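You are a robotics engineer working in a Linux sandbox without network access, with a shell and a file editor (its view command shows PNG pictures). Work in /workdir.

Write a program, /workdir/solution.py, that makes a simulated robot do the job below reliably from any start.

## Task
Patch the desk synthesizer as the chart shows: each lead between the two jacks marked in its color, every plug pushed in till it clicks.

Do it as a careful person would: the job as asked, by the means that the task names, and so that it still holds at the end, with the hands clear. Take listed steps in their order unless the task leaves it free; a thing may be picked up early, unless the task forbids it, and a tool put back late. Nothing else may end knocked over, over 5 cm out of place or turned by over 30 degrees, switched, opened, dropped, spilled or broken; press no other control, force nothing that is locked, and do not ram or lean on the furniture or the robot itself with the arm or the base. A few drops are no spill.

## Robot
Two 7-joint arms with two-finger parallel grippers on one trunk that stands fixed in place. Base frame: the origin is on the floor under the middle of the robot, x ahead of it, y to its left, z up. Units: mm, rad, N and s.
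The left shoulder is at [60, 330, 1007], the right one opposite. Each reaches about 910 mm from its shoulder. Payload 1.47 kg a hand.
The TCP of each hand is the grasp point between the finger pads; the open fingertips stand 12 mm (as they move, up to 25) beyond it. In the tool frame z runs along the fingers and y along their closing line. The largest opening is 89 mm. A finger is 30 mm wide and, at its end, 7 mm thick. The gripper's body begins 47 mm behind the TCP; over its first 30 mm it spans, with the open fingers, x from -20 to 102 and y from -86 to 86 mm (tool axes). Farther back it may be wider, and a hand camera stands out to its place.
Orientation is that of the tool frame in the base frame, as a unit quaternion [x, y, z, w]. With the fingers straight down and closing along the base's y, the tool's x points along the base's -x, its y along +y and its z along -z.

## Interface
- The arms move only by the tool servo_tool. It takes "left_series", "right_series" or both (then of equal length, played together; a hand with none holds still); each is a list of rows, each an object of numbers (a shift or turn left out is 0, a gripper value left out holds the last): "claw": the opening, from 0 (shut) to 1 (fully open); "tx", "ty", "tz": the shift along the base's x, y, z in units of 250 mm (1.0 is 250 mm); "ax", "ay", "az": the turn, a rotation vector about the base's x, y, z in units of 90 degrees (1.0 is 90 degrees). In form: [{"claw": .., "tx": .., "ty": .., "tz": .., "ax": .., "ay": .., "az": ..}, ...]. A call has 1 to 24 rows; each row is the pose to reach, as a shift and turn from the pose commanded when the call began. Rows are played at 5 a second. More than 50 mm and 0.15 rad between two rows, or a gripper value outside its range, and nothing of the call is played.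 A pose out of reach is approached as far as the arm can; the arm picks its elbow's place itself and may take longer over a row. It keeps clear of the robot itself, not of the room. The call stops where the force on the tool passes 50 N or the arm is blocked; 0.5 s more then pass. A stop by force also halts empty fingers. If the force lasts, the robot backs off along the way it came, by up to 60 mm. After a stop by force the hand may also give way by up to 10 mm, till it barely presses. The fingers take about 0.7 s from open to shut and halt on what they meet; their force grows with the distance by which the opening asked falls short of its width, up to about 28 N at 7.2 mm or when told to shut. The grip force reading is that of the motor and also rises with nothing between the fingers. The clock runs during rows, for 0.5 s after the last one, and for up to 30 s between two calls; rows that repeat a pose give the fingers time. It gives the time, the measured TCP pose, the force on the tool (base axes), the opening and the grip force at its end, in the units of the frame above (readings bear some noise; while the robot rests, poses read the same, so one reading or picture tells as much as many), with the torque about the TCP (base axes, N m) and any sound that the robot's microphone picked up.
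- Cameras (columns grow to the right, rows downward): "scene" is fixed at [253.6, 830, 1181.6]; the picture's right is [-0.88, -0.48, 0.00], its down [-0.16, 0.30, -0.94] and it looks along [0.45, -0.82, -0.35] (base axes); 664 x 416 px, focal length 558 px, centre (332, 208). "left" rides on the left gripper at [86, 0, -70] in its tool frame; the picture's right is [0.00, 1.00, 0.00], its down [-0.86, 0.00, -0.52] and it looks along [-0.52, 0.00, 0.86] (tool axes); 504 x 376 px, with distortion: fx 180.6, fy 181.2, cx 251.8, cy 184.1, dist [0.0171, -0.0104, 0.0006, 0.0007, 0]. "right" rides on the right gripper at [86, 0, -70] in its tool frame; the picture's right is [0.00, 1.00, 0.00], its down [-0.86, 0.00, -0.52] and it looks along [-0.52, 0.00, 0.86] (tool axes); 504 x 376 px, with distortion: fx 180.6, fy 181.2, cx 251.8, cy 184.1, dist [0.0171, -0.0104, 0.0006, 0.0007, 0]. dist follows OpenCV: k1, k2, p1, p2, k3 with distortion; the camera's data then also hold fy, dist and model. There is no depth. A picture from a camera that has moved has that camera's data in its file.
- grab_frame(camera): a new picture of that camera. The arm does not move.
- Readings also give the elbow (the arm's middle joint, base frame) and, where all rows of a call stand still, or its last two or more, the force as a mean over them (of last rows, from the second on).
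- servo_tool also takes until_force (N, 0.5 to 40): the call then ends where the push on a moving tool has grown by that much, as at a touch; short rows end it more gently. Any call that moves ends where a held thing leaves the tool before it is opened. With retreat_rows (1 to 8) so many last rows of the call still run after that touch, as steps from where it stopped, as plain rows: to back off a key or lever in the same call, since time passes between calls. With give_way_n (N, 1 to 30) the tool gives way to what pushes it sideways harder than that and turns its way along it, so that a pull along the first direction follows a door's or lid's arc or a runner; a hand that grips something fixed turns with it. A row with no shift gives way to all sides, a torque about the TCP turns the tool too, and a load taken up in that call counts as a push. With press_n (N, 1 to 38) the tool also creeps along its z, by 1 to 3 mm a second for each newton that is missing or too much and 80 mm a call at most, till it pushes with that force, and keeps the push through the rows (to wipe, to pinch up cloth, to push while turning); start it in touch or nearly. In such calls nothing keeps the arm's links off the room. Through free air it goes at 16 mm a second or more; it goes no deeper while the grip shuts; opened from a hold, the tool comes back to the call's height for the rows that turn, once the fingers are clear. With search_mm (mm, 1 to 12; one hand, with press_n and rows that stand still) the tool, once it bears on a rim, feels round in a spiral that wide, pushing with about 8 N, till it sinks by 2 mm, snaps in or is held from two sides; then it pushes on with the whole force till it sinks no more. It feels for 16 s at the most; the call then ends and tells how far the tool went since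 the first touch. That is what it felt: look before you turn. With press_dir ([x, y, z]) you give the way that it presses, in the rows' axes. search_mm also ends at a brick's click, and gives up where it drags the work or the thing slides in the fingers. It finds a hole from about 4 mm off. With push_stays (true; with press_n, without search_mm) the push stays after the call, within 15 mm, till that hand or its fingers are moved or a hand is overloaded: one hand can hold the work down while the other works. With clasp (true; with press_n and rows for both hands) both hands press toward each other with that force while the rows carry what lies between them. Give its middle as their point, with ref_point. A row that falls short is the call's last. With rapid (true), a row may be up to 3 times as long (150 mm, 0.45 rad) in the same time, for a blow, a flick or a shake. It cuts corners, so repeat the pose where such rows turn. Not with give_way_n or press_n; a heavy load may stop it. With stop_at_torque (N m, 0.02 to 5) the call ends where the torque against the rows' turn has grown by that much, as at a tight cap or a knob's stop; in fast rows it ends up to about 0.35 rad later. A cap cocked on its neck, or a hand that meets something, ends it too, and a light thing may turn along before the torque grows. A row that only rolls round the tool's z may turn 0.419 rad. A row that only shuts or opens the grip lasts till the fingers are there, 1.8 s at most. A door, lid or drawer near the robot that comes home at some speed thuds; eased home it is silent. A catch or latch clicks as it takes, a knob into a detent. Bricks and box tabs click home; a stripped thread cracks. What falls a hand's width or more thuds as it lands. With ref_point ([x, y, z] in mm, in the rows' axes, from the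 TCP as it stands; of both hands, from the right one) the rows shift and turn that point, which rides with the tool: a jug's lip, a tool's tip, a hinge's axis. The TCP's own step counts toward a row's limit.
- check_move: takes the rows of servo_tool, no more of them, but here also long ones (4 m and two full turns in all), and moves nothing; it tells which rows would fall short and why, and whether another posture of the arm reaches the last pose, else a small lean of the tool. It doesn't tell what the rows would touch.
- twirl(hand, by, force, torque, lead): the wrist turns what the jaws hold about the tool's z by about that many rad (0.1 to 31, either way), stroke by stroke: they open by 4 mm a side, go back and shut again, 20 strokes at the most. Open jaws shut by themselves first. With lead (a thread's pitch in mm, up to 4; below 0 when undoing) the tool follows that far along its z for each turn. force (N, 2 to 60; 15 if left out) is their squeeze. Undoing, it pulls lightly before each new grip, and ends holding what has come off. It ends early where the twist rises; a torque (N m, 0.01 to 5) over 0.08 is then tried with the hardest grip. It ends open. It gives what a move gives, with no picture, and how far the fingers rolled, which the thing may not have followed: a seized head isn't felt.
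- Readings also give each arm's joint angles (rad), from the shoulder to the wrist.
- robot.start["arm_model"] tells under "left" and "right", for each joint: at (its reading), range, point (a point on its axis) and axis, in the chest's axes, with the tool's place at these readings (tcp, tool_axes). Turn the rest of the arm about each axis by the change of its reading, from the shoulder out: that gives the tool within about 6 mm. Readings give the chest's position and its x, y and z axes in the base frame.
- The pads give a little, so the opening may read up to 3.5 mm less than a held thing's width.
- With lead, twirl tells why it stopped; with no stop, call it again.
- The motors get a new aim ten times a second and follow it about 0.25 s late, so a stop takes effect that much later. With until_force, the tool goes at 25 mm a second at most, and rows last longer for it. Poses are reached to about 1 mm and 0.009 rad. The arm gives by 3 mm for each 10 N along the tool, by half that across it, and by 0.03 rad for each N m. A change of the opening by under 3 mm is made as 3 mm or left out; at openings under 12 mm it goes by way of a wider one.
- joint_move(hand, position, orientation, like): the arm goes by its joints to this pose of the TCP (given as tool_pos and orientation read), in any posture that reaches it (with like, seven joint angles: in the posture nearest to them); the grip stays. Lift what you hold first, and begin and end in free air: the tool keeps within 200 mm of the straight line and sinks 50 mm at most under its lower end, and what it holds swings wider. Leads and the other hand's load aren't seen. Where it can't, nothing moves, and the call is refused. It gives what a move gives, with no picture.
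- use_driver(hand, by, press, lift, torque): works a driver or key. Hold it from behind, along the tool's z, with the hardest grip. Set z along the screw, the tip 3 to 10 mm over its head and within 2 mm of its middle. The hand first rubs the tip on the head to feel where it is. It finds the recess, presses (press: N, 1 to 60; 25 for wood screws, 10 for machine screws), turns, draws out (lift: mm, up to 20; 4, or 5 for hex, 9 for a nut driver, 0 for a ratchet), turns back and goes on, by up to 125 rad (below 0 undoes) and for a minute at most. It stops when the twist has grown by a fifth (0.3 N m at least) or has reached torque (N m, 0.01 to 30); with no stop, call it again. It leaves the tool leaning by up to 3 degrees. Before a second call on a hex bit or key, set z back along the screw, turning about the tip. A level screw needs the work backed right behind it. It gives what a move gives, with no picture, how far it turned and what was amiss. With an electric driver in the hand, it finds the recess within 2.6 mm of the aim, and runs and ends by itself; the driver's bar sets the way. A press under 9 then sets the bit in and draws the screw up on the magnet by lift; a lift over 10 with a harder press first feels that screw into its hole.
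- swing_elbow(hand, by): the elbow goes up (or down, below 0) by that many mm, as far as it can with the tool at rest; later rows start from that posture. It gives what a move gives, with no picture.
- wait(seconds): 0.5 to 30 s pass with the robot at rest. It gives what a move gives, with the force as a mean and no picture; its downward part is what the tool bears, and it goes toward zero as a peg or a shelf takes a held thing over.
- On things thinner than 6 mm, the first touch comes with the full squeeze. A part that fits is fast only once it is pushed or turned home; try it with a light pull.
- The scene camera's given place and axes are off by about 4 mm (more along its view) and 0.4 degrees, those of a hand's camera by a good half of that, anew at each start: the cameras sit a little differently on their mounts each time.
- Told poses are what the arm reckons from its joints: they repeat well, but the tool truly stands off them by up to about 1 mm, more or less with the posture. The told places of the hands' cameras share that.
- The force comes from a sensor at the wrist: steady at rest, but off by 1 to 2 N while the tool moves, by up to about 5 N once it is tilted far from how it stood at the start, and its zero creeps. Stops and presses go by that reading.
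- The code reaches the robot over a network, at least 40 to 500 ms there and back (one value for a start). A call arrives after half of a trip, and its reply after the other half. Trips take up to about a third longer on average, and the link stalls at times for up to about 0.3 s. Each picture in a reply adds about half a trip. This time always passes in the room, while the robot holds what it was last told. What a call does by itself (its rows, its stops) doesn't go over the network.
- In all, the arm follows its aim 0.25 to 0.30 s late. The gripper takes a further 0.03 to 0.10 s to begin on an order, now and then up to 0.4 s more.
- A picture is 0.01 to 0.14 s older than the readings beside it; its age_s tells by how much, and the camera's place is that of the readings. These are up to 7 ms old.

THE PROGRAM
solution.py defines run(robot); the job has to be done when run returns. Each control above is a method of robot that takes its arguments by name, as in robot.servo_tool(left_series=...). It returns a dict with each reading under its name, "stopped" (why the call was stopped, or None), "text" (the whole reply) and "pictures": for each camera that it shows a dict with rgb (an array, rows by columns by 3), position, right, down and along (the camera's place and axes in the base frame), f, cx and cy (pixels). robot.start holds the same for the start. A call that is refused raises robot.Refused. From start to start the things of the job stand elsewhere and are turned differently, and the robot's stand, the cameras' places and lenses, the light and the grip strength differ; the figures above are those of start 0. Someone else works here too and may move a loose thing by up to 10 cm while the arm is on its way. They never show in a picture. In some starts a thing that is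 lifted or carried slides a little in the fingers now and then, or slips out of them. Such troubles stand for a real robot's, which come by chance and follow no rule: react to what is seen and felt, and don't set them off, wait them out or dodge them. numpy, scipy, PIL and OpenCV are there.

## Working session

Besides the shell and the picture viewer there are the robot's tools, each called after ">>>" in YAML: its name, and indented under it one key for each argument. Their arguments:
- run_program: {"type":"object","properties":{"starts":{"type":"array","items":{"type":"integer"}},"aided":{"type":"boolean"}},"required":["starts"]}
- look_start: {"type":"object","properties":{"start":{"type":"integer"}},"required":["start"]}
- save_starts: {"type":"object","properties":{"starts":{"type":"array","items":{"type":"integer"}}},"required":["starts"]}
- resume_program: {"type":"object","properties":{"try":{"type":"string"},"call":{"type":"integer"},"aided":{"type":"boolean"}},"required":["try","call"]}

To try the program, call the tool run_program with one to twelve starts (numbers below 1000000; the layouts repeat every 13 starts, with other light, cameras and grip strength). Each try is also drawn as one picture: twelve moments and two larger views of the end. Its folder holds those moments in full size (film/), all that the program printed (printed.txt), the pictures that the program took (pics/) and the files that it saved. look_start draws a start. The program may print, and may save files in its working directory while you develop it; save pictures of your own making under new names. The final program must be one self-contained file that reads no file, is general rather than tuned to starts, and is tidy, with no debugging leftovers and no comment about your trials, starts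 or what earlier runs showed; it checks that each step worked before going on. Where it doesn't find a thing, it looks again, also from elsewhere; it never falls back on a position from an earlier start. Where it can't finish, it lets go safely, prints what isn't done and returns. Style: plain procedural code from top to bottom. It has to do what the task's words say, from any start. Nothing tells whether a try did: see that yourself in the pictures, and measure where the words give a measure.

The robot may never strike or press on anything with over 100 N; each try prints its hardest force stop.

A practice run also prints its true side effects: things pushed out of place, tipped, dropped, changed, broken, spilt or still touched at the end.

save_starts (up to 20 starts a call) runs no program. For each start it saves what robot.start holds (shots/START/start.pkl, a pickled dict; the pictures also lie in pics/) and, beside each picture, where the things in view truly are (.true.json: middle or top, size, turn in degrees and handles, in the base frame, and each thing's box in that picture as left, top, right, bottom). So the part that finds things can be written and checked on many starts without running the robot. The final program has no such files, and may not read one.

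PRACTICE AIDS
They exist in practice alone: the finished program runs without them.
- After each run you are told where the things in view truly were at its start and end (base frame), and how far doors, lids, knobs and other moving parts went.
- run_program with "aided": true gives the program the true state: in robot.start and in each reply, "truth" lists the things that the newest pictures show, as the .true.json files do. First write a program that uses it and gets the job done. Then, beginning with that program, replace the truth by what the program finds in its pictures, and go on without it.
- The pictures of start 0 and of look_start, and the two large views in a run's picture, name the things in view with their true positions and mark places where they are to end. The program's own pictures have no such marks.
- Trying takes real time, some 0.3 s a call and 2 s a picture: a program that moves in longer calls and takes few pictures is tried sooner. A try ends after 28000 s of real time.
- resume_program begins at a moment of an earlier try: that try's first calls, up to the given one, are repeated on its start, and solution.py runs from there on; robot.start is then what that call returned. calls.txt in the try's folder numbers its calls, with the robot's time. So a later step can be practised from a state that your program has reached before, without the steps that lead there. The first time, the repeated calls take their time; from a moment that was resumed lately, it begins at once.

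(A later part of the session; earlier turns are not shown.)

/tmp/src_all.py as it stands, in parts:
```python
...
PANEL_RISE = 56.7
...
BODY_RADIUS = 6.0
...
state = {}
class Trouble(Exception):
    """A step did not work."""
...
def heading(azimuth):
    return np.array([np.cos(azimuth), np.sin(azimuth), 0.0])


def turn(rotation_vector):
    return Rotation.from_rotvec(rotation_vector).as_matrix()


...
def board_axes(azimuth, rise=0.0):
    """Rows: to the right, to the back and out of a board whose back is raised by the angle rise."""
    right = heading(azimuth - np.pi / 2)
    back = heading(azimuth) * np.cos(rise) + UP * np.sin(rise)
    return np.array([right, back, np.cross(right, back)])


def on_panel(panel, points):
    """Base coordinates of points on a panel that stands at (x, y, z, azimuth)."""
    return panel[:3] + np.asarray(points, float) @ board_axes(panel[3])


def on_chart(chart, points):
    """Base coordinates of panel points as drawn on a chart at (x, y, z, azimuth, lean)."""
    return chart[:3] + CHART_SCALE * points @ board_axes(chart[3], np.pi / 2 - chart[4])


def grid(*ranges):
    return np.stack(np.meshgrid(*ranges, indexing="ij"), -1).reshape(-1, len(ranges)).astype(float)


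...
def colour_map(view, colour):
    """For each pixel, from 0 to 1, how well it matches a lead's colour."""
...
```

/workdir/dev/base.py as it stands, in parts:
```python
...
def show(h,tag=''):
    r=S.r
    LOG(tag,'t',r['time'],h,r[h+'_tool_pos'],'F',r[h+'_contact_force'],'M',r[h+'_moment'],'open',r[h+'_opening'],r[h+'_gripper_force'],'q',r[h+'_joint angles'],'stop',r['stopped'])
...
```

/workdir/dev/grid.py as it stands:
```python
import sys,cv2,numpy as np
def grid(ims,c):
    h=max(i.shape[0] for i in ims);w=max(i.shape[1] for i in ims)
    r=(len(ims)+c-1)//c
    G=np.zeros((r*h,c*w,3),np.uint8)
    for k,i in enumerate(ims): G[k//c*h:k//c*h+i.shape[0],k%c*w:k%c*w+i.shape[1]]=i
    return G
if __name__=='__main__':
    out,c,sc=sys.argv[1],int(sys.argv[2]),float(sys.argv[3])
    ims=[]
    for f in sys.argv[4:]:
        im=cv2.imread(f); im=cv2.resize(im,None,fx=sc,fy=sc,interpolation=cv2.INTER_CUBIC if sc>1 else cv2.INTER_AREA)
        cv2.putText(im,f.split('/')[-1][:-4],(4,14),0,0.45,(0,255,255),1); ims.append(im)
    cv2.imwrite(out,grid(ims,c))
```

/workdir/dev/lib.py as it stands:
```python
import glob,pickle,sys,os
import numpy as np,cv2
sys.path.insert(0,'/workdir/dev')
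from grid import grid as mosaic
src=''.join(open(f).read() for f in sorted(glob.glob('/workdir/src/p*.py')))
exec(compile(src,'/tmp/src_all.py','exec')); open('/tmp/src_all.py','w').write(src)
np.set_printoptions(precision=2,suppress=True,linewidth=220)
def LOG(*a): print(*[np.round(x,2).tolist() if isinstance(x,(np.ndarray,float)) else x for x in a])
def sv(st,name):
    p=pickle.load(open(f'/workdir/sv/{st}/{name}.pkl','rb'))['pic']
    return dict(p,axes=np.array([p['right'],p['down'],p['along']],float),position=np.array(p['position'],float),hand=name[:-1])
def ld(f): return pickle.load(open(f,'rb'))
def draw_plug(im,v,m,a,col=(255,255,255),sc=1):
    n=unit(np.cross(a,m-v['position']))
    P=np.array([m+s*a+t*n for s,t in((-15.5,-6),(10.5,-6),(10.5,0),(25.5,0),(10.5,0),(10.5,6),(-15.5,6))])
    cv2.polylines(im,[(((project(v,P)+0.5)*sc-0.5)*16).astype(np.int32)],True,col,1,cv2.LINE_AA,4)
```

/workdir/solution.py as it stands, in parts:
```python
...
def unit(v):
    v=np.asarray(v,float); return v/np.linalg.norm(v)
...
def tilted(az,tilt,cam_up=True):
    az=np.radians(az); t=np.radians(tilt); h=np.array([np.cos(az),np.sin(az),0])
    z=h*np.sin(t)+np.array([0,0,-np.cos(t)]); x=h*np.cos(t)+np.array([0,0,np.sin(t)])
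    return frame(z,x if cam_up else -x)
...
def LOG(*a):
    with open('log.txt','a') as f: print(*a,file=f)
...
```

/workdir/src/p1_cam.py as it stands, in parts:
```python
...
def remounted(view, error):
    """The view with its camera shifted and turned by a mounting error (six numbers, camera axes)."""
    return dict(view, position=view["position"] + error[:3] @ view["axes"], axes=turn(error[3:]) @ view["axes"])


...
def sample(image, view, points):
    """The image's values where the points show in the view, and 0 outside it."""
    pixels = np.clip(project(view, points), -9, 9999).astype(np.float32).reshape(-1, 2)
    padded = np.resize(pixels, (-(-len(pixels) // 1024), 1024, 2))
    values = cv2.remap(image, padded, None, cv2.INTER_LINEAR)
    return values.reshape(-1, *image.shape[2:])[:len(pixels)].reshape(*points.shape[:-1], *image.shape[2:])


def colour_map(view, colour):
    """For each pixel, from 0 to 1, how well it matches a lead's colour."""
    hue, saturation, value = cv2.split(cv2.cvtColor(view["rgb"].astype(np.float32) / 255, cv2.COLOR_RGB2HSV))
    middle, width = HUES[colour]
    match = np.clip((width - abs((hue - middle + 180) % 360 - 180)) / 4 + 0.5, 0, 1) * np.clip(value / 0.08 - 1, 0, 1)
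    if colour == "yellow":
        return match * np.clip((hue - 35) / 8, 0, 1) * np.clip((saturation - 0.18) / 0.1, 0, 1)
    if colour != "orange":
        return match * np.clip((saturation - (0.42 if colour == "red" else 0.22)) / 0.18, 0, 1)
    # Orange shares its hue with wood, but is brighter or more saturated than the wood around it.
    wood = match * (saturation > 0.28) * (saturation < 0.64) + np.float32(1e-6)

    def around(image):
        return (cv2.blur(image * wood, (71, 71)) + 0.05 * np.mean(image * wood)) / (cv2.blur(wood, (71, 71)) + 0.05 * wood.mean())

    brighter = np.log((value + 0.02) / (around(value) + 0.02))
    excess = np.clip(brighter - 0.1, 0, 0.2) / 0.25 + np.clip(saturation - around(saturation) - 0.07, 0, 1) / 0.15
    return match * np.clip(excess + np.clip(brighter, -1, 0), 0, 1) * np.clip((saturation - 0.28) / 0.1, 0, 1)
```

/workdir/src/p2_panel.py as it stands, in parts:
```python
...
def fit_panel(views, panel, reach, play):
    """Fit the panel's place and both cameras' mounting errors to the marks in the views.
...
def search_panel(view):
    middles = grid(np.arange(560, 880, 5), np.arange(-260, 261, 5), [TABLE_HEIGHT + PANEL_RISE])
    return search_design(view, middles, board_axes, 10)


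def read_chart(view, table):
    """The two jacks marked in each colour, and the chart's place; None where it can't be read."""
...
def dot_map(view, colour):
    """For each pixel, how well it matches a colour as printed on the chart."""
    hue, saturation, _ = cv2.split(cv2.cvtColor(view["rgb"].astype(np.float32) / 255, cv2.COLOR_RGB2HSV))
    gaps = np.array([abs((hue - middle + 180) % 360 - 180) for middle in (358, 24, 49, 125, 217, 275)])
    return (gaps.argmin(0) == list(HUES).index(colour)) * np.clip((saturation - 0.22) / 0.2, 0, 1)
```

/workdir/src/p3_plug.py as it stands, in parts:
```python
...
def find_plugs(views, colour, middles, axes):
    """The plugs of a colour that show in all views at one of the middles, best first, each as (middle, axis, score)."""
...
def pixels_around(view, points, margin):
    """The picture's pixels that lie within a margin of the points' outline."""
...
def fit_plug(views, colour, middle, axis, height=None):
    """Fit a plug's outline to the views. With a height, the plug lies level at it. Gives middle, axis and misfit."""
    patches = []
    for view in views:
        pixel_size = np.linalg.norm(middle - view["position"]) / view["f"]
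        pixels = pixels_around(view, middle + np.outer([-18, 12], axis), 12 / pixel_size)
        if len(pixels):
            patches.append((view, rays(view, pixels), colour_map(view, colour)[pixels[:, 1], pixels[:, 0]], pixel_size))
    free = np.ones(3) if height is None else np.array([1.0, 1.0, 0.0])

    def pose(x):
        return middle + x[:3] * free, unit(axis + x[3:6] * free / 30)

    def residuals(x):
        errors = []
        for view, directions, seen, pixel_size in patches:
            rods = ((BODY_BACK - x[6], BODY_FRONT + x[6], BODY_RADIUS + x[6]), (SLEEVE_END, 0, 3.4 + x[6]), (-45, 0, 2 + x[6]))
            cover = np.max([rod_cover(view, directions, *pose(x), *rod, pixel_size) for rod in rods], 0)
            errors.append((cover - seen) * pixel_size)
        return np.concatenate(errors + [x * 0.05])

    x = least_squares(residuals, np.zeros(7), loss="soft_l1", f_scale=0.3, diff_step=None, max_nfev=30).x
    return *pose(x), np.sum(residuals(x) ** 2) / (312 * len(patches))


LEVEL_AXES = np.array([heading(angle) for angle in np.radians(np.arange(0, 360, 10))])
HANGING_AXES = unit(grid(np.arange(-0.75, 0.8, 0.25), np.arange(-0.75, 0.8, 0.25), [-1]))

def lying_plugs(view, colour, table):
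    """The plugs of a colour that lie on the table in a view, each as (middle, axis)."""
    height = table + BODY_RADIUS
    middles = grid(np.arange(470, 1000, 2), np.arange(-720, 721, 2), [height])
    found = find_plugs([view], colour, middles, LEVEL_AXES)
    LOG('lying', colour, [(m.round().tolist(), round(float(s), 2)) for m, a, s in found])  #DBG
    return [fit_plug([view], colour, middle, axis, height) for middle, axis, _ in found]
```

View /workdir/v/a.png

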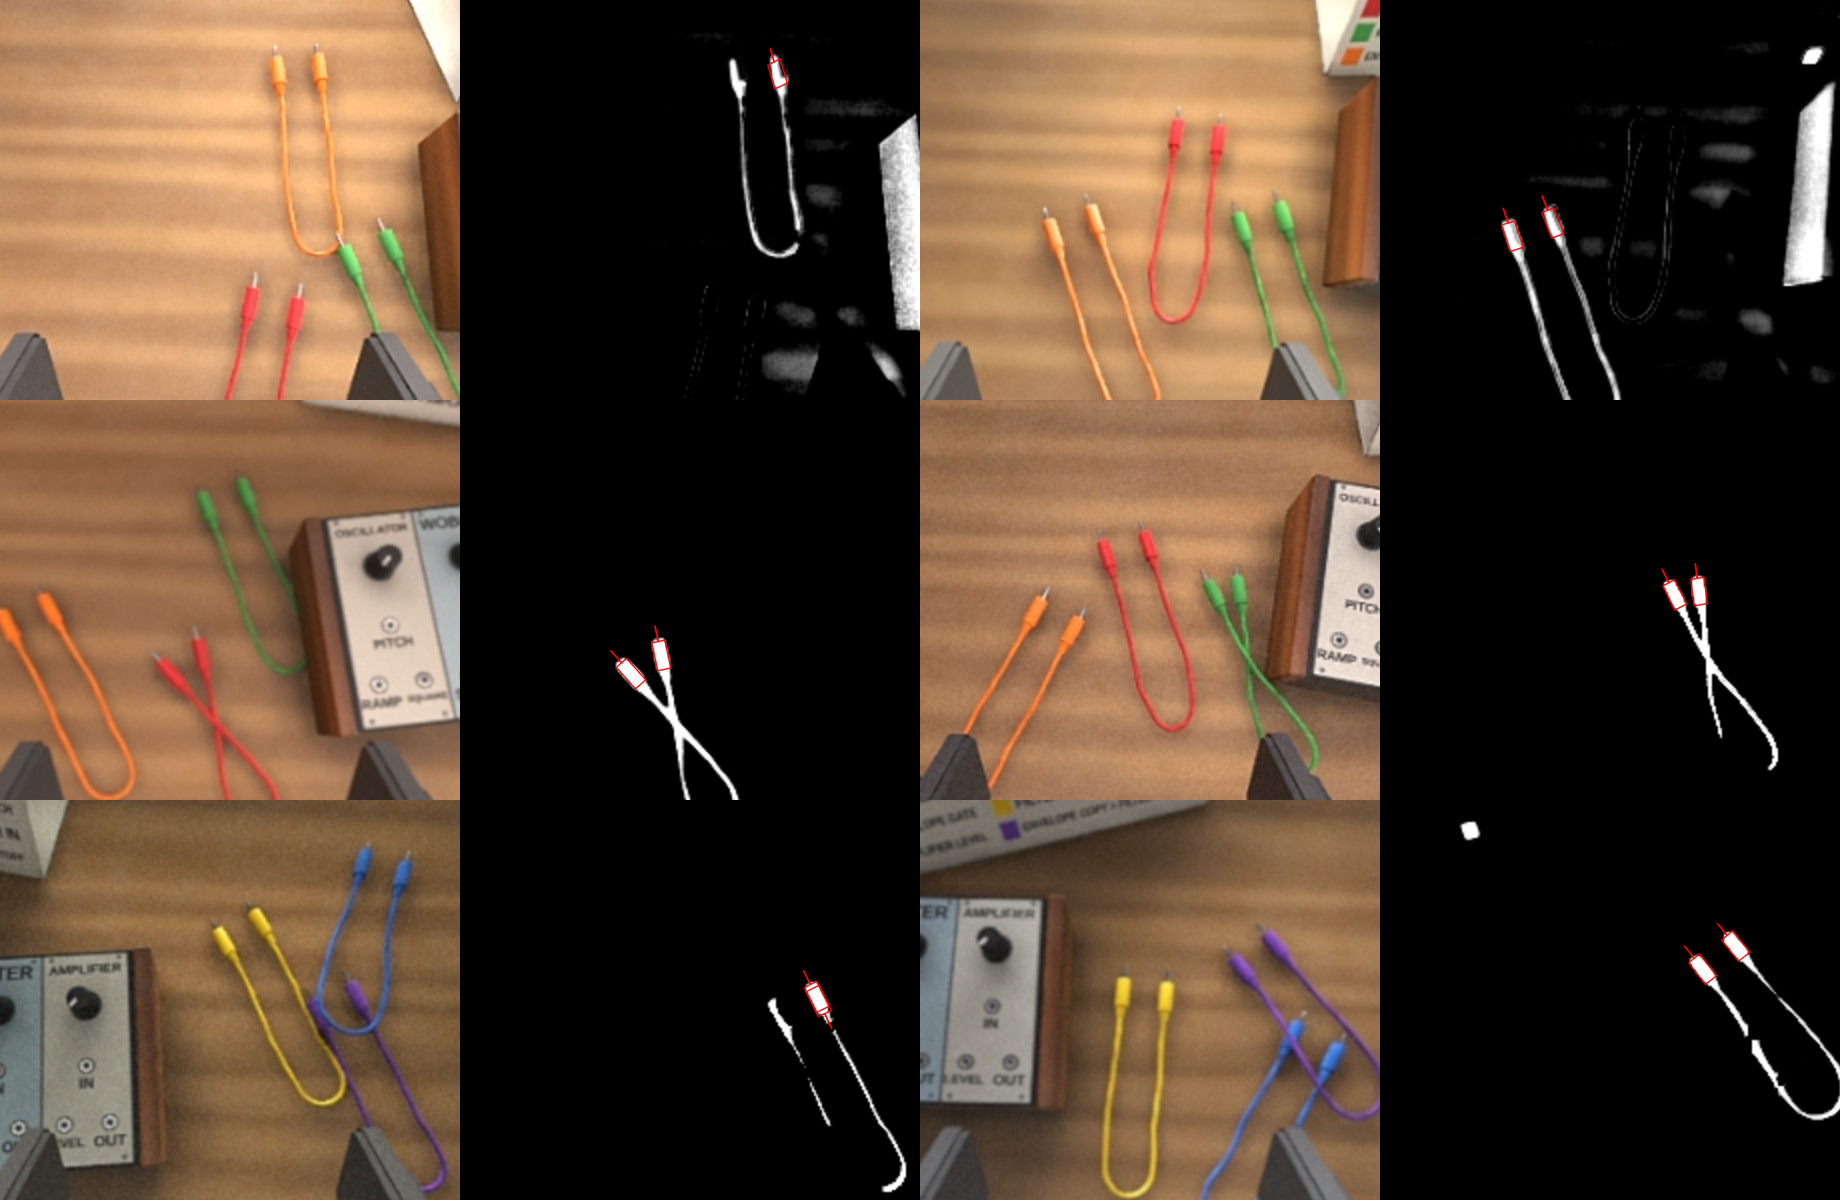

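```bash
cd /workdir; cat > dev/t4.py <<'E'
exec(open('/workdir/dev/lib.py').read())
v=sv(9,'left0'); im=v['rgb']; hsv=cv2.cvtColor(im.astype(np.float32)/255,cv2.COLOR_RGB2HSV)
for r in(84,87): 
    print(im[r,283:296].T); print(hsv[r,283:296].T)
print(colour_map(v,'orange')[80:96:2,283:296])
E
python dev/t4.py
```

```text
[[199 205 226 239 250 255 255 255 255 242 213 208 207]
 [144 136 139 144 167 194 210 217 207 182 153 152 153]
 [103  89  75  62  74  99 120 135 134 121 104 107 111]]
[[25.62 24.31 25.43 27.8  31.7  36.54 40.   41.   36.2  30.25 26.97 26.73 26.25]
 [ 0.48  0.57  0.67  0.74  0.7   0.61  0.53  0.47  0.47  0.5   0.51  0.49  0.46]
 [ 0.78  0.8   0.89  0.94  0.98  1.    1.    1.    1.    0.95  0.84  0.82  0.81]]
[[185 188 205 235 250 255 255 255 255 244 205 200 200]
 [132 125 122 138 157 180 203 215 205 181 143 144 146]
 [ 96  86  68  64  68  85 109 124 122 111  89  99 104]]
[[24.27 22.94 23.65 25.96 29.34 33.53 38.63 41.68 37.44 31.58 27.93 26.73 26.25]
 [ 0.48  0.54  0.67  0.73  0.73  0.67  0.57  0.51  0.52  0.55  0.57  0.5   0.48]
 [ 0.73  0.74  0.8   0.92  0.98  1.    1.    1.    1.    0.96  0.8   0.78  0.78]]
[[0.   0.11 0.66 1.   0.55 0.04 0.   0.03 0.   0.   0.   0.   0.  ]
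 [0.   0.24 0.95 1.   0.91 0.25 0.01 0.01 0.   0.   0.   0.   0.  ]
 [0.   0.09 0.86 1.   1.   0.53 0.03 0.02 0.03 0.   0.   0.   0.  ]
 [0.   0.   0.84 1.   1.   0.75 0.14 0.01 0.02 0.07 0.   0.   0.  ]
 [0.   0.   0.65 1.   1.   0.91 0.36 0.02 0.02 0.01 0.08 0.   0.  ]
 [0.   0.   0.34 1.   1.   1.   0.87 0.71 0.66 0.24 0.   0.   0.  ]
 [0.   0.   0.   0.95 1.   1.   1.   1.   1.   0.91 0.12 0.   0.  ]
 [0.   0.   0.   0.22 1.   1.   1.   1.   0.74 0.47 0.   0.   0.  ]]
```

```bash
cd /workdir; python - <<'E'
import re
s=open('src/p1_cam.py').read()
i=s.index('def colour_map')
s=s[:i]+'''def hsv(view):
    return cv2.split(cv2.cvtColor(view["rgb"].astype(np.float32) / 255, cv2.COLOR_RGB2HSV))


def ramp(value, start, end):
    return np.clip((value - start) / (end - start), 0, 1)


def colour_map(view, colour):
    """For each pixel, from 0 to 1, how well it matches a lead's colour."""
    hue, saturation, value = hsv(view)
    middle, width = HUES[colour]
    off = abs((hue - middle + 180) % 360 - 180)
    match = ramp(off, width + 2, width - 2) * ramp(value, 0.08, 0.16)
    if colour == "yellow":
        return match * ramp(hue, 35, 43) * ramp(saturation, 0.18, 0.28)
    if colour != "orange":
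        palest = 0.42 if colour == "red" else 0.22
        return match * ramp(saturation, palest, palest + 0.18)
    # Orange shares its hue with wood, but is brighter or more saturated than the wood around it.
    wood = match * (saturation > 0.28) * (saturation < 0.64) + np.float32(1e-6)

    def around(image):
        return (cv2.blur(image * wood, (71, 71)) + 0.05 * np.mean(image * wood)) / (cv2.blur(wood, (71, 71)) + 0.05 * wood.mean())

    red, green, _ = cv2.split(view["rgb"].astype(np.float32) + 5)
    brighter = np.log(np.maximum(red / around(red), green / around(green)))
    excess = 0.9 * ramp(brighter, 0.1, 0.3) + np.clip(saturation - around(saturation) - 0.07, 0, 1) / 0.15
    glare = (value > 0.98) & (saturation < 0.62) & (abs(hue - 42) < 8)
    return np.maximum(match, glare) * np.clip(excess + np.minimum(brighter, 0), 0, 1) * ramp(saturation, 0.26, 0.36)


'''
open('src/p1_cam.py','w').write(s)
s=open('src/p2_panel.py').read()
s=s.replace('''hue, saturation, _ = cv2.split(cv2.cvtColor(view["rgb"].astype(np.float32) / 255, cv2.COLOR_RGB2HSV))''','hue, saturation, _ = hsv(view)').replace('np.clip((saturation - 0.22) / 0.2, 0, 1)','ramp(saturation, 0.22, 0.42)')
open('src/p2_panel.py','w').write(s)
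s=open('src/p3_plug.py').read()
i=s.index('def lying_plugs')
s=s[:i]+'''def on_open_table(view, points):
    """Which of the points are neither under nor behind the synthesizer or the chart in a view."""
    panel, chart = state["panel"], state["chart"]
    mask = np.ones(view["rgb"].shape[:2], np.float32)
    case = on_panel(panel, grid([-191, 191], [-89, 89], [-PANEL_RISE, 2]))
    board = on_chart(chart, grid([-185, 185], [-155, 120], [0]))
    for corners in (case, board):
        columns, rows = pixels_around(view, np.linspace(corners[:, None], corners[None], 9).reshape(-1, 3), 1).T
        mask[rows, columns] = 0
    return sample(mask, view, points) > 0.5


def lying_plugs(view, colour):
    """The plugs of a colour that lie on the table in a view, each as (middle, axis, misfit)."""
    height = state["panel"][2] - PANEL_RISE + BODY_RADIUS
    middles = grid(np.arange(470, 1000, 2), np.arange(-720, 721, 2), [height])
    found = find_plugs([view], colour, middles[on_open_table(view, middles)], LEVEL_AXES)
    plugs = [fit_plug([view], colour, middle, axis, height) for middle, axis, _ in found]
    LOG('lying', colour, [(m.round(1).tolist(), round(float(np.degrees(np.arctan2(a[1], a[0])))), round(float(e), 2), round(float(f[2]), 2)) for (m, a, e), f in zip(plugs, found)])  #DBG
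    return plugs


def hanging_plug(views, colour, near, span):
    """The plug of a colour that hangs within span of a place in the views, as (middle, axis), or None."""
    middles = near + grid(*[np.arange(-reach, reach + 1, 3) for reach in span])
    for middle, axis, score in find_plugs(views, colour, middles, HANGING_AXES):
        middle, axis, misfit = fit_plug(views, colour, middle, axis)
        LOG('hanging', colour, middle, axis, float(score), float(misfit))  #DBG
        if misfit < 0.4:
            return middle, axis
    return None


'''
s=s.replace(', diff_step=None','')
open('src/p3_plug.py','w').write(s)
E
cat > src/p4_move.py <<'E'
# ---------------------------------------------------------------- the robot

def call(control, **arguments):
    state["reading"] = getattr(state["robot"], control)(**arguments)
    if state["reading"]["stopped"] or state["reading"].get("heard"):  #DBG
        LOG('   !', control, state["reading"]["stopped"], state["reading"].get("heard"))  #DBG
    return state["reading"]


def pose(hand):
    reading = state["reading"]
    return np.array(reading[hand + "_tool_pos"], float), Rotation.from_quat(reading[hand + "_orientation"]).as_matrix()


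def force(hand):
    return np.array(state["reading"][hand + "_contact_force"], float)


def opening(hand):
    return state["reading"][hand + "_opening"]


def look(hand, tag=''):
    """A picture from a hand's camera, with the camera where it truly sits as far as that is known."""
    picture = state["robot"].grab_frame(camera=hand)["pictures"][hand]
    view = dict(picture, hand=hand, position=np.array(picture["position"], float),
                axes=np.array([picture["right"], picture["down"], picture["along"]], float))
    state['n'] = state.get('n', 0) + 1  #DBG
    pickle.dump(dict(remounted(view, state["mounts"][hand]), poses={h: pose(h) for h in SIDE}, st={k: v for k, v in state.items() if k in ('panel', 'chart', 'held')}, opening={h: opening(h) for h in SIDE}), open('%03d_%s_%s.pkl' % (state['n'], hand[0], tag), 'wb'))  #DBG
    LOG('look', state['n'], hand, tag)  #DBG
    return remounted(view, state["mounts"][hand])


def row(shift, spin=np.zeros(3)):
    return dict(zip(("tx", "ty", "tz", "ax", "ay", "az"), map(float, np.r_[shift / 250, spin / (np.pi / 2)])))


def step_to(hand, position, axes):
    """The shift and the rotation vector that take a hand to a pose."""
    here, now = pose(hand)
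    return position - here, Rotation.from_matrix(axes @ now.T).as_rotvec()


def move(targets, speed=200.0, width=None, **options):
    """Take the hands in straight lines to their (position, axes), easing in and out. Gives why it stopped, or None."""
    steps = {hand: step_to(hand, *target) for hand, target in targets.items()}
    length = max(max(np.linalg.norm(shift) / (speed / 5), np.linalg.norm(spin) / 0.13) for shift, spin in steps.values())
    count = int(np.ceil(1.5 * length)) + 1
    shares = np.linspace(0, 1, count + 1)
    shares = shares ** 2 * (3 - 2 * shares)
    for first in range(0, count, 24):
        series = {hand + "_series": [row(shift * share, spin * share) for share in shares[first + 1:first + 25] - shares[first]]
                  for hand, (shift, spin) in steps.items()}
        if width is not None:
            for rows in series.values():
                rows[0]["claw"] = width / 89
        if call("servo_tool", **series, **options)["stopped"]:
            break
    return state["reading"]["stopped"]


def go(targets, speed=200.0, width=None):
    """Move through free air, and make sure that the hands have arrived."""
    for _ in range(2):
        move(targets, speed, width)
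        misses = [step_to(hand, *target) for hand, target in targets.items()]
        if all(np.linalg.norm(shift) < 8 and np.linalg.norm(spin) < 0.08 for shift, spin in misses):
            return
        LOG('short', misses, [state["reading"][h + "_joint angles"] for h in targets])  #DBG
    raise Trouble("a hand could not get to its place")


def set_fingers(hand, width):
    call("servo_tool", **{hand + "_series": [{"claw": width / 89}]})


def reachable(hand, *targets):
    rows = [row(*step_to(hand, *target)) for target in targets]
    reply = state["robot"].check_move(**{hand + "_series": rows})
    LOG('check', {k: v for k, v in reply.items() if k not in ('truth',)})  #DBG
    return True


def holds_plug(hand):
    return 8.0 < opening(hand) < 14.0


def rest_pose(hand):
    return np.array([600.0, 330.0 * SIDE[hand], 960.0]), tilted(0, np.radians(40))


E
cat > src/p5_job.py <<'E'
# ---------------------------------------------------------------- the steps of the job

WORK_TILT = np.radians(72)
# Where a plug's middle is held for inserting it: ahead of the TCP and below it.
GRIP_AHEAD, GRIP_BELOW = 7.0, 15.0


def survey():
    """Find the panel, learn how the cameras sit on their mounts, and read the chart."""
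    for hand in SIDE:
        position, axes = rest_pose(hand)
        call("joint_move", hand=hand, position=position.tolist(), orientation=Rotation.from_matrix(axes).as_quat().tolist())
    go({"left": (np.array([630.0, 0.0, 900.0]), tilted(np.radians(-25), np.radians(35)))})
    views = [look("left", 'sv')]
    panel = search_panel(views[0])
    panel, _, _ = fit_panel(views, panel, 10, 1.0)
    for hand, side in SIDE.items():
        for outward, back, up, swing, tilt in ((0, -70, 100, -25, 35), (110, -50, 60, 10, 40), (-50, -80, 55, -30, 75), (70, -70, 45, -15, 72), (50, -60, 115, -10, 80)):
            if hand == "left" and up == 100:
                continue
            go({hand: (on_panel(panel, [-side * outward, back, up]), tilted(panel[3] + np.radians(side * swing), np.radians(tilt)))})
            views.append(look(hand, 'sv'))
        go({hand: rest_pose(hand)})
    state["panel"], state["mounts"], _ = fit_panel(views, panel, 8, 1.0)
    for view in (views[4], views[-1]):
        reading = read_chart(remounted(view, state["mounts"][view["hand"]]), state["panel"][2] - PANEL_RISE)
        if reading:
            patch, state["chart"] = reading
            return patch
    raise Trouble("the chart could not be read")


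def crowding(view, colour, middle, axis):
    """How much of the leads lies where the fingers would come down and close beside a plug."""
    others = np.max([colour_map(view, other) for other in HUES], 0)
    spots = grid(np.arange(-10, 7, 2), [-18, -15, -12, -9.5, 9.5, 12, 15, 18])
    return sample(others, view, middle + spots[:, :1] * axis + spots[:, 1:] * np.cross(UP, axis) - 3 * UP).mean()


def lifting_pose(middle, axis, tilt):
    """The pose in which the fingers' lowest corners stand on the table beside a lying plug's middle."""
    azimuth = np.arctan2(axis[1], axis[0])
    axes = tilted(azimuth if axis[0] > 0 else azimuth + np.pi, tilt)
    return middle - 2 * axis - BODY_RADIUS * UP - axes @ [-15, 0, 25], axes


def lift_lead(hand, colour):
    """Take a lead off the table by one of its plugs."""
    view = look(hand, 'table_' + colour)
    plugs = lying_plugs(view, colour)
    middle, axis, _ = min(plugs, key=lambda plug: plug[2] + 3 * crowding(view, colour, *plug[:2]))
    for height in (60, 22):
        position, axes = lifting_pose(middle, axis, np.radians(45))
        go({hand: (position + height * UP - 0.3 * height * heading(np.arctan2(axes[1, 2], axes[0, 2])), axes)}, width=26)
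        if height == 60:
            view = look(hand, 'near_' + colour)
            middle, axis, _ = min(lying_plugs(view, colour), key=lambda plug: np.linalg.norm(plug[0] - middle))
    move({hand: (position + 6 * UP, axes)})
    move({hand: (position - 2 * UP, axes)}, until_force=3)
    LOG('touch', pose(hand)[0] - position, force(hand))  #DBG
    move({hand: (pose(hand)[0] + 2.0 * UP, axes)})
    LOG('touch', pose(hand)[0] - position, force(hand))  #DBG
    set_fingers(hand, 0)
    LOG('picked', opening(hand))  #DBG
    go({hand: (position + 150 * UP, axes)}, speed=120)
    LOG('picked', opening(hand))  #DBG


def catching_pose(middle, axis, azimuth):
    """The pose in which the fingers hold a hanging plug so that it will stand upright at the working tilt."""
    lean = np.cross(-UP, axis)
    leaning = turn(lean * np.arcsin(np.linalg.norm(lean)) / max(np.linalg.norm(lean), 1e-9))
    return middle + leaning @ (GRIP_BELOW * UP - GRIP_AHEAD * heading(azimuth)), leaning @ tilted(azimuth, WORK_TILT)


def watch(hand, place, azimuth, distance, tag=''):
    """A picture of a place from the given side, with the TCP that far from it."""
    go({hand: (place - distance * heading(azimuth) + (10 + 0.25 * distance) * UP, tilted(azimuth, WORK_TILT))}, width=70)
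    return look(hand, tag)


def catch(hand, colour, place, azimuth):
    """Take the plug that hangs near a place."""
    views = [watch(hand, place, azimuth + swing, 150, 'far_' + colour) for swing in (0.3, -0.3)]
    plug = hanging_plug(views, colour, place, (90, 90, 90))
    if plug is None:
        raise Trouble("no hanging plug is to be seen")
    views = [watch(hand, plug[0], azimuth + swing, 65, 'close_' + colour) for swing in (-0.4, 0.4, 0)]
    plug = hanging_plug(views, colour, plug[0], (15, 15, 15))
    if plug is None:
        raise Trouble("no hanging plug is to be seen")
    position, axes = catching_pose(*plug, azimuth)
    go({hand: (position - 45 * heading(azimuth), axes)}, width=30)
    go({hand: (position, axes)}, speed=100)
    look(hand, 'open_' + colour)  #DBG
    set_fingers(hand, 0)
    position, axes = pose(hand)
    middle, axis = (plug[0] - position) @ axes, plug[1] @ axes
    LOG('caught', opening(hand), middle, axis)  #DBG
    if not holds_plug(hand):
        raise Trouble("the fingers missed the plug")
    state["held"][hand] = middle * [1, 0, 1], unit(axis * [1, 0, 1])
    look(hand, 'held_' + colour)  #DBG


def take_both_plugs(hand, colour):
    """With the lead hanging from one hand, get one plug into each hand, pin down."""
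    other, side = OTHER[hand], SIDE[hand]
    place = np.array([600.0, 220.0 * side, 890.0])
    axes = tilted(0, np.radians(45))
    go({hand: (place + [40, 0, 230], axes)}, speed=120)
    go({hand: (place + [40, 0, 385], axes), other: (place - 200 * heading(side * 0.75) + 50 * UP, tilted(side * 0.75, WORK_TILT))}, speed=150)
    catch(other, colour, place, side * 0.75)
    go({hand: (place + [0, 110 * side, 110], axes), other: (place + 200 * UP, tilted(side * 0.6, WORK_TILT))}, speed=120)
    go({hand: (place + [0, 60 * side, 20], axes), other: (place + 280 * UP, tilted(side * 0.6, WORK_TILT))}, speed=120)
    set_fingers(hand, 70)
    go({hand: (place + [-150, 60 * side, 40], tilted(0, WORK_TILT))}, speed=120)
    catch(hand, colour, place, side * 0.15)


def plug_pose(hand, tip, azimuth):
    """The pose in which a hand holds its plug upright with the pin's tip at a place."""
    middle, axis = state["held"][hand]
    axes = tilted(azimuth, np.arctan2(-axis[0], axis[2]))
    return tip + PIN_TIP * UP - axes @ middle, axes


def work_azimuth(hand, jack):
    return state["panel"][3] * 0.5 - SIDE[hand] * np.radians(15)


def truth(colour):  #DBG
    t = state["robot"].grab_frame(camera='scene').get('truth') or []  #DBG
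    LOG('TRUE', [(x['centre'], x.get('tilt')) for x in t if x['name'] == colour + ' plug'])  #DBG
#DBG
#DBG
def push_home(hand, seat):
    """Push the plug straight down its jack till it clicks, giving way to side forces."""
    free, axes = state["free"], pose(hand)[1]
    for _ in range(16):
        load = force(hand) - free
        spin = step_to(hand, pose(hand)[0], axes)[1]
        shift = np.array([0.2 * load[0], 0.2 * load[1], -3.5])
        reading = call("servo_tool", **{hand + "_series": [row(shift / 2, spin / 2), row(shift, spin)]})
        LOG('push', pose(hand)[0] - seat, force(hand) - free, np.degrees(step_to(hand, pose(hand)[0], axes)[1]))  #DBG
        if reading.get("heard") or force(hand)[2] - free[2] > 40:
            break
    for _ in range(5):
        load = force(hand) - free
        if np.linalg.norm(load) < 4:
            break
        call("servo_tool", **{hand + "_series": [row(load * [0.2, 0.2, 0.5])]})
        LOG('ease', pose(hand)[0] - seat, force(hand) - free)  #DBG


def insert(hand, jack, colour):
    """Set the held plug into a jack, push it home and let it go."""
    azimuth = work_azimuth(hand, jack)
    hole = on_panel(state["panel"], JACKS[jack])
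    go({hand: plug_pose(hand, hole + 70 * UP, azimuth)}, speed=150)
    go({hand: plug_pose(hand, hole + 12 * UP, azimuth)}, speed=100)
    view = look(hand, 'hover_' + colour)
    look(OTHER[hand], 'side_' + colour)  #DBG
    panel, errors, count = fit_panel([view], state["panel"], 5, 0.2)
    hole = on_panel(panel, JACKS[jack])
    LOG('hole', hole, hole - on_panel(state["panel"], JACKS[jack]), count)  #DBG
    for _ in range(2):
        move({hand: plug_pose(hand, hole + 3 * UP, azimuth)})
    call("wait", seconds=0.5)
    state["free"] = force(hand)
    seat = plug_pose(hand, hole - 15 * UP, azimuth)
    LOG('over', pose(hand)[0] - seat[0])  #DBG
    move({hand: plug_pose(hand, hole - 8 * UP, azimuth)}, speed=20, until_force=6)
    LOG('down', pose(hand)[0] - seat[0], force(hand) - state["free"])  #DBG
    if pose(hand)[0][2] - seat[0][2] > 12.5:
        call("servo_tool", **{hand + "_series": [{}] * 10}, press_n=9, search_mm=5, press_dir=[0, 0, -1])
        LOG('search', pose(hand)[0] - seat[0], force(hand) - state["free"], state["reading"]["text"][:0])  #DBG
    push_home(hand, seat[0])
    set_fingers(hand, 20)
    position, axes = pose(hand)
    go({hand: (position - 45 * heading(azimuth) + 8 * UP, axes)}, speed=100)
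    look(hand, 'done_' + colour)  #DBG
    go({hand: (position - 110 * heading(azimuth) + 100 * UP, axes)})


def patch_lead(colour, jacks, hand):
    lift_lead(hand, colour)
    take_both_plugs(hand, colour)
    jack_of = dict(zip(SIDE, jacks))
    first = min(SIDE, key=lambda h: -JACKS[jack_of[h], 1])
    second = OTHER[first]
    hole = on_panel(state["panel"], JACKS[jack_of[first]])
    aside = 170 * SIDE[second] * heading(state["panel"][3] + np.pi / 2)
    place = np.array([600.0, 220.0 * SIDE[hand], 1000.0])
    go({h: plug_pose(h, place + [0, 100 * SIDE[h], 0], -SIDE[h] * 0.35) for h in SIDE}, speed=150)
    go({first: plug_pose(first, hole + 190 * UP, work_azimuth(first, jack_of[first])), second: plug_pose(second, hole + aside + 190 * UP, -SIDE[second] * 0.5)}, speed=150)
    go({first: plug_pose(first, hole + 70 * UP, work_azimuth(first, jack_of[first])), second: plug_pose(second, hole + aside + 110 * UP, -SIDE[second] * 0.5)}, speed=150)
    insert(first, jack_of[first], colour)
    go({first: rest_pose(first)}, width=89)
    insert(second, jack_of[second], colour)
    go({second: rest_pose(second)}, width=89)


def run(robot):
    state.update(robot=robot, reading=robot.start, mounts={hand: np.zeros(6) for hand in SIDE}, held={})
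    patch = survey()
    for colour, hand in (("blue", "right"), ("green", "left"), ("red", "left"), ("yellow", "right"), ("purple", "right"), ("orange", "left")):
        patch_lead(colour, patch[colour], hand)
E
cat > dev/build.sh <<'E'
cd /workdir; cat src/p*.py > solution.py; python -c "import ast;ast.parse(open('solution.py').read())"
E
sh dev/build.sh
```

```text
(no output)
```

>>> run_program:
  starts: [0]

```text
start 0: the program crashed; ended at 46 s after 27 calls; force stops 0; side effects: none; picture: runs/011_start0/film.png
truly, at the start (base frame, mm): red patch lead middle [697.0, 275.0, 743.0]; red plug middle [804.0, 279.0, 746.0], turned -99.0 degrees; red plug middle [798.0, 239.0, 746.0], turned -99.0 degrees; blue patch lead middle [739.0, -392.0, 743.0]; blue plug middle [829.0, -352.0, 746.0], turned -70.0 degrees; green patch lead middle [617.0, 174.0, 743.0]; green plug middle [713.0, 221.0, 746.0], turned -75.0 degrees; green plug middle [723.0, 182.0, 746.0], turned -75.0 degrees; yellow patch lead middle [617.0, -297.0, 743.0]; yellow plug middle [722.0, -319.0, 746.0], turned -91.0 degrees; orange patch lead middle [613.0, 339.0, 743.0]; orange plug middle [705.0, 393.0, 746.0], turned -70.0 degrees; orange plug middle [719.0, 356.0, 746.0], turned -70.0 degrees; purple patch lead middle [570.0, -378.0, 743.0]; purple plug middle [677.0, -369.0, 746.0], turned -96.0 degrees; purple plug middle [673.0, -409.0, 746.0], turned -96.0 degrees
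truly, at the end (base frame, mm): red patch lead middle [697.0, 275.0, 743.0]; red plug middle [804.0, 279.0, 746.0], turned -99.0 degrees; red plug middle [798.0, 239.0, 746.0], turned -99.0 degrees; blue patch lead middle [739.0, -392.0, 743.0]; blue plug middle [816.0, -314.0, 746.0], turned -70.0 degrees; blue plug middle [829.0, -352.0, 746.0], turned -70.0 degrees; green patch lead middle [617.0, 174.0, 743.0]; green plug middle [713.0, 221.0, 746.0], turned -75.0 degrees; green plug middle [723.0, 182.0, 746.0], turned -75.0 degrees; yellow patch lead middle [617.0, -297.0, 743.0]; yellow plug middle [722.0, -319.0, 746.0], turned -91.0 degrees; orange patch lead middle [613.0, 339.0, 743.0]; orange plug middle [705.0, 393.0, 746.0], turned -70.0 degrees; orange plug middle [719.0, 356.0, 746.0], turned -70.0 degrees; purple patch lead middle [570.0, -378.0, 743.0]; purple plug middle [677.0, -369.0, 746.0], turned -96.0 degrees
truly, parts that move: oscillator knob turns from 0 (shut) to 270 (open) degrees: 0 at the start, 0 to 0 on the way, 0 at the end
Traceback (most recent call last):
  File "solution.py", line 699, in run
    patch_lead(colour, patch[colour], hand)
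    ~~~~~~~~~~^^^^^^^^^^^^^^^^^^^^^^^^^^^^^
  File "solution.py", line 678, in patch_lead
    lift_lead(hand, colour)
    ~~~~~~~~~^^^^^^^^^^^^^^
  File "solution.py", line 548, in lift_lead
    middle, axis, _ = min(lying_plugs(view, colour), key=lambda plug: np.linalg.norm(plug[0] - middle))
                      ~~~^^^^^^^^^^^^^^^^^^^^^^^^^^^^^^^^^^^^^^^^^^^^^^^^^^^^^^^^^^^^^^^^^^^^^^^^^^^^^^
ValueError: min() iterable argument is empty
```

```bash
cd /workdir; cat > dev/show.py <<'E'
# usage: show.py rundir cols scale numbers...
import sys,glob,pickle,cv2
sys.path.insert(0,'/workdir/dev')
from grid import grid
d=sorted(glob.glob('/workdir/runs/'+sys.argv[1]+'*'))[-1]; c=int(sys.argv[2]); sc=float(sys.argv[3]); ims=[]
fs=[]
for t in sys.argv[4:]:
    if '-' in t:
        a,b=map(int,t.split('-')); fs+=[f for n in range(a,b+1) for f in glob.glob(f'{d}/{n:03d}_*.pkl')]
    elif t.isdigit(): fs+=glob.glob(f'{d}/{int(t):03d}_*.pkl')
    else: fs+=sorted(glob.glob(f'{d}/*{t}*.pkl'))
for f in fs:
    im=pickle.load(open(f,'rb'))['rgb'][:345,:,::-1].copy(); im=cv2.resize(im,None,fx=sc,fy=sc,interpolation=cv2.INTER_CUBIC if sc>1 else cv2.INTER_AREA)
    cv2.putText(im,f.split('/')[-1][:-4],(4,14),0,0.5,(0,255,255),1); ims.append(im)
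cv2.imwrite('/workdir/v/a.png',grid(ims,c))
E
cut -c1-250 runs/011_start0/log.txt | grep -v look; python dev/show.py 011 3 1 4 5 10-12
```

```text
   9.9 design [700.0, -45.0, 796.7, -0.21] 1.95
   9.9 panel [709.37, -48.55, 797.79] -10.27 [0.0, 0.1, 0.66] [-0.11, -0.19, 0.01] [0.0, 0.0, 0.0] [0.0, 0.0, 0.0] [24] 0.08
  40.8 panel [710.58, -50.15, 795.96] -10.06 [0.39, -1.89, 2.52] [-0.1, -0.32, 0.25] [-0.8, 1.86, 3.96] [-0.03, -0.09, -0.01] [24, 17, 13, 21, 15, 20, 17, 12, 20, 14] 0.26
  40.8 design [961.0, -78.0, 891.76, 0.07] 1.98
  40.8 chart [961.0, -78.0, 888.76, 0.03, 0.52] [[1.0, 1.0, 1.0, 0.949999988079071, 0.9900000095367432, 0.949999988079071], [1.0, 1.0, 1.0, 0.9300000071525574, 0.9800000190734863, 0.9399999976158142], [0.0, 0.0, 0.0, 0.0, 0.0, 0.0]]
  40.8 lying blue [([816.0, -314.6, 745.3], 20, 0.09, 0.97), ([830.0, -352.0, 745.3], 20, 0.1, 0.93)]
  45.9 lying blue []
```

View /workdir/v/a.png

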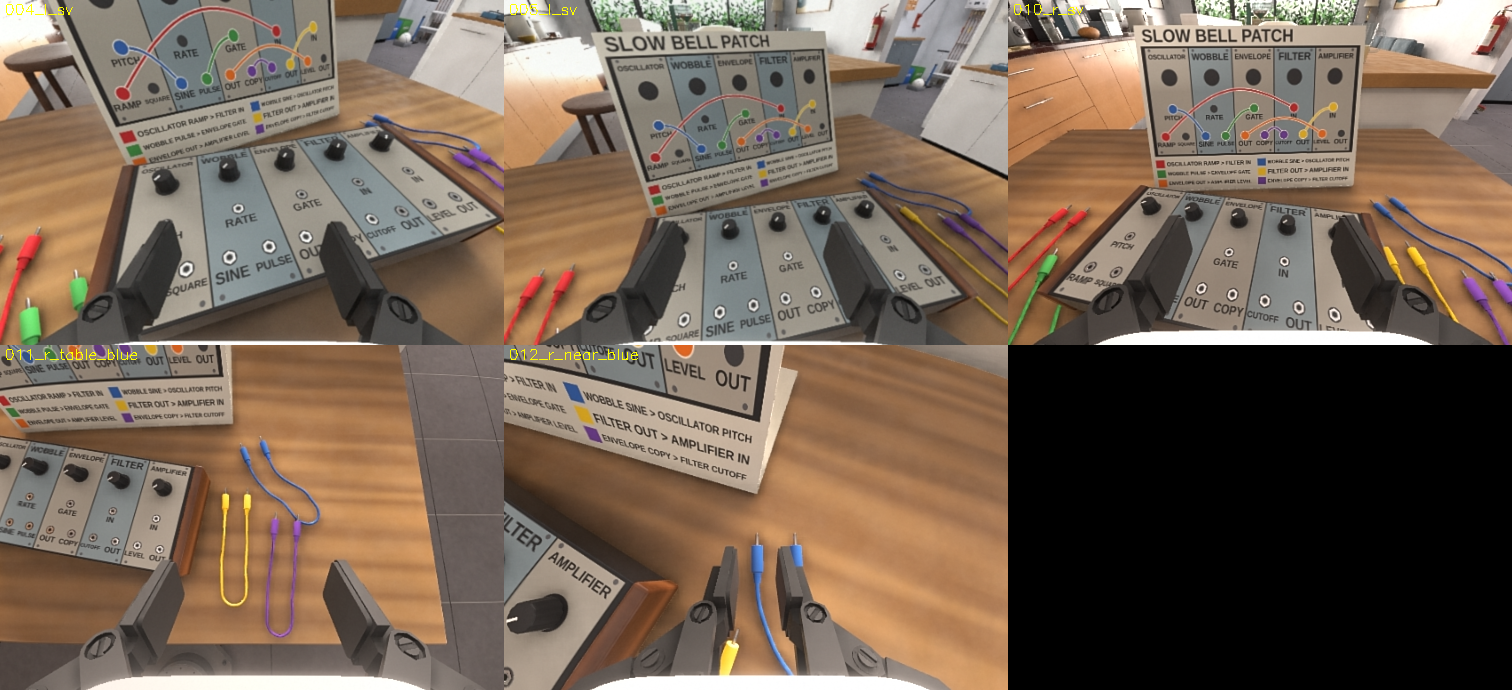

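```bash
cd /workdir; cat > dev/t5.py <<'E'
exec(open('/workdir/dev/lib.py').read())
v=ld(glob.glob('runs/011_start0/012*')[0]); state.update(v['st'])
print(on_open_table(v,np.array([[816,-314.6,745.]])), lying_plugs(v,'blue'))
E
python dev/t5.py
python - <<'E'
s=open('/workdir/src/p3_plug.py').read()
i=s.index('def on_open_table'); j=s.index('def lying_plugs')
s=s[:i]+'''def on_open_table(view, points):
    """Which of the points are neither under nor behind the synthesizer or the chart in a view."""
    panel, chart = state["panel"], state["chart"]
    sight = view["position"] - points
    hidden = np.zeros(len(points), bool)
    for height in np.linspace(0, PANEL_RISE - BODY_RADIUS + 2, 4):
        passing = (points + sight * height / sight[:, 2:] - panel[:3]) @ board_axes(panel[3]).T
        hidden |= np.all(abs(passing[:, :2]) < [190, 88], 1)
    board = board_axes(chart[3], np.pi / 2 - chart[4])
    start, way = (points - chart[:3]) @ board.T, sight @ board.T
    crossing = start[:, 0] - way[:, 0] * start[:, 2] / way[:, 2]
    return ~hidden & ((start[:, 2] > 0) | (abs(crossing) > 215))


'''+s[j:]
open('/workdir/src/p3_plug.py','w').write(s)
E
python dev/t5.py; sh dev/build.sh
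```

```text
lying blue []
[False] []
lying blue [([816.0, -315.0, 745.3], 19, 0.06, 1.0), ([828.0, -354.4, 745.3], -156, 0.14, 0.73)]
[ True] [(array([ 815.96, -314.98,  745.26]), array([0.95, 0.32, 0.  ]), np.float64(0.057218981620379396)), (array([ 828.03, -354.41,  745.26]), array([-0.91, -0.41,  0.  ]), np.float64(0.14317697685130978))]
```

>>> resume_program:
  try: "011_start0"
  call: 0

```text
refused: call: 1 to 27 in that try
```

>>> run_program:
  starts: [0]

```text
start 0: the program crashed; ended at 90 s after 52 calls; force stops 0; side effects: sy blue lead a is still touched; sy blue lead b is still touched; sy blue lead is still touched; picture: runs/012_start0/film.png
truly, at the start (base frame, mm): red patch lead middle [697.0, 275.0, 743.0]; red plug middle [804.0, 279.0, 746.0], turned -99.0 degrees; red plug middle [798.0, 239.0, 746.0], turned -99.0 degrees; blue patch lead middle [739.0, -392.0, 743.0]; blue plug middle [829.0, -352.0, 746.0], turned -70.0 degrees; green patch lead middle [617.0, 174.0, 743.0]; green plug middle [713.0, 221.0, 746.0], turned -75.0 degrees; green plug middle [723.0, 182.0, 746.0], turned -75.0 degrees; yellow patch lead middle [617.0, -297.0, 743.0]; yellow plug middle [722.0, -319.0, 746.0], turned -91.0 degrees; orange patch lead middle [613.0, 339.0, 743.0]; orange plug middle [705.0, 393.0, 746.0], turned -70.0 degrees; orange plug middle [719.0, 356.0, 746.0], turned -70.0 degrees; purple patch lead middle [570.0, -378.0, 743.0]; purple plug middle [677.0, -369.0, 746.0], turned -96.0 degrees; purple plug middle [673.0, -409.0, 746.0], turned -96.0 degrees
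truly, at the end (base frame, mm): red patch lead middle [697.0, 275.0, 743.0]; red plug middle [804.0, 279.0, 746.0], turned -99.0 degrees; red plug middle [798.0, 239.0, 746.0], turned -99.0 degrees; blue patch lead middle [562.0, -231.0, 1080.0]; blue plug middle [608.0, -318.0, 991.0], turned -92.0 degrees; blue plug middle [612.0, -222.0, 1028.0], turned 139.0 degrees; green patch lead middle [617.0, 174.0, 743.0]; green plug middle [713.0, 221.0, 746.0], turned -75.0 degrees; green plug middle [723.0, 182.0, 746.0], turned -75.0 degrees; yellow patch lead middle [616.0, -296.0, 743.0]; yellow plug middle [723.0, -279.0, 746.0], turned -91.0 degrees; yellow plug middle [718.0, -318.0, 746.0], turned -90.0 degrees; orange patch lead middle [613.0, 339.0, 743.0]; orange plug middle [705.0, 393.0, 746.0], turned -70.0 degrees; orange plug middle [719.0, 356.0, 746.0], turned -70.0 degrees; purple patch lead middle [570.0, -378.0, 743.0]
truly, parts that move: oscillator knob turns from 0 (shut) to 270 (open) degrees: 0 at the start, 0 to 0 on the way, 0 at the end
Traceback (most recent call last):
  File "solution.py", line 701, in run
    patch_lead(colour, patch[colour], hand)
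    ~~~~~~~~~~^^^^^^^^^^^^^^^^^^^^^^^^^^^^^
  File "solution.py", line 681, in patch_lead
    take_both_plugs(hand, colour)
    ~~~~~~~~~~~~~~~^^^^^^^^^^^^^^
  File "solution.py", line 607, in take_both_plugs
    go({hand: (place + [0, 110 * side, 110], axes), other: (place + 200 * UP, tilted(side * 0.6, WORK_TILT))}, speed=120)
    ~~^^^^^^^^^^^^^^^^^^^^^^^^^^^^^^^^^^^^^^^^^^^^^^^^^^^^^^^^^^^^^^^^^^^^^^^^^^^^^^^^^^^^^^^^^^^^^^^^^^^^^^^^^^^^^^^^^^^
  File "solution.py", line 472, in go
    raise Trouble("a hand could not get to its place")
<run_path>.Trouble: a hand could not get to its place
```

```bash
cd /workdir; cut -c1-450 runs/012_start0/log.txt | grep -v look | tail -n +6; python dev/show.py 012 4 0.9 13-20; python dev/grid.py v/b.png 2 1 runs/012_start0/film/{08,09,10,11}*.png
```

```text
  42.0 lying blue [([829.3, -352.0, 745.3], 20, 0.1, 0.88), ([815.9, -314.2, 745.3], 19, 0.09, 0.86)]
  47.4 lying blue [([815.7, -314.7, 745.3], 19, 0.05, 1.0), ([828.0, -354.5, 745.3], -154, 0.13, 0.72)]
  51.4    ! servo_tool stopped in row 2 (right hand): the force on the tool changed by as much as was asked; the commanded pose now lies on the row's line, as far along as the tool got None
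  51.4 touch [-0.73, 0.02, 1.43] [0.2, 0.7, 0.7]
  52.4 touch [-0.73, -0.38, 3.23] [0.6, 0.2, 0.2]
  53.6 picked 11.9
  56.5 picked 11.9
  70.9 hanging blue [584.55, -238.31, 921.9] [-0.06, 0.17, -0.98] 0.91 0.05
  77.8 hanging blue [584.2, -237.98, 921.65] [-0.08, 0.18, -0.98] 0.94 0.03
  82.5 caught 12.2 [-12.62, -0.02, 10.75] [-0.95, 0.0, 0.31]
  87.8    ! servo_tool stopped in row 20 (left hand): the arm was blocked; the commanded pose is now the measured one None
  87.8 short [(array([ -0.9, -12.1, -17.6]), array([-0.01688596, -0.014732  ,  0.01464512])), (array([-5.8,  1.4, 47. ]), array([-0.10278453,  0.01996676, -0.03666317]))] [[2.508, 0.208, -2.438, 2.421, 0.485, 0.124, -0.326], [-0.072, 1.173, 1.484, 1.578, -2.368, 0.955, 1.316]]
  89.8    ! servo_tool stopped in row 4 (left hand): the arm was blocked; the commanded pose is now the measured one None
  89.8 short [(array([ -0.3, -11.3, -16.6]), array([-0.00981278, -0.00842416,  0.01324368])), (array([-7.2,  1. , 48.3]), array([-0.10410348,  0.02500065, -0.03644026]))] [[2.496, 0.209, -2.423, 2.426, 0.497, 0.112, -0.339], [-0.07, 1.148, 1.457, 1.574, -2.36, 0.934, 1.333]]
```

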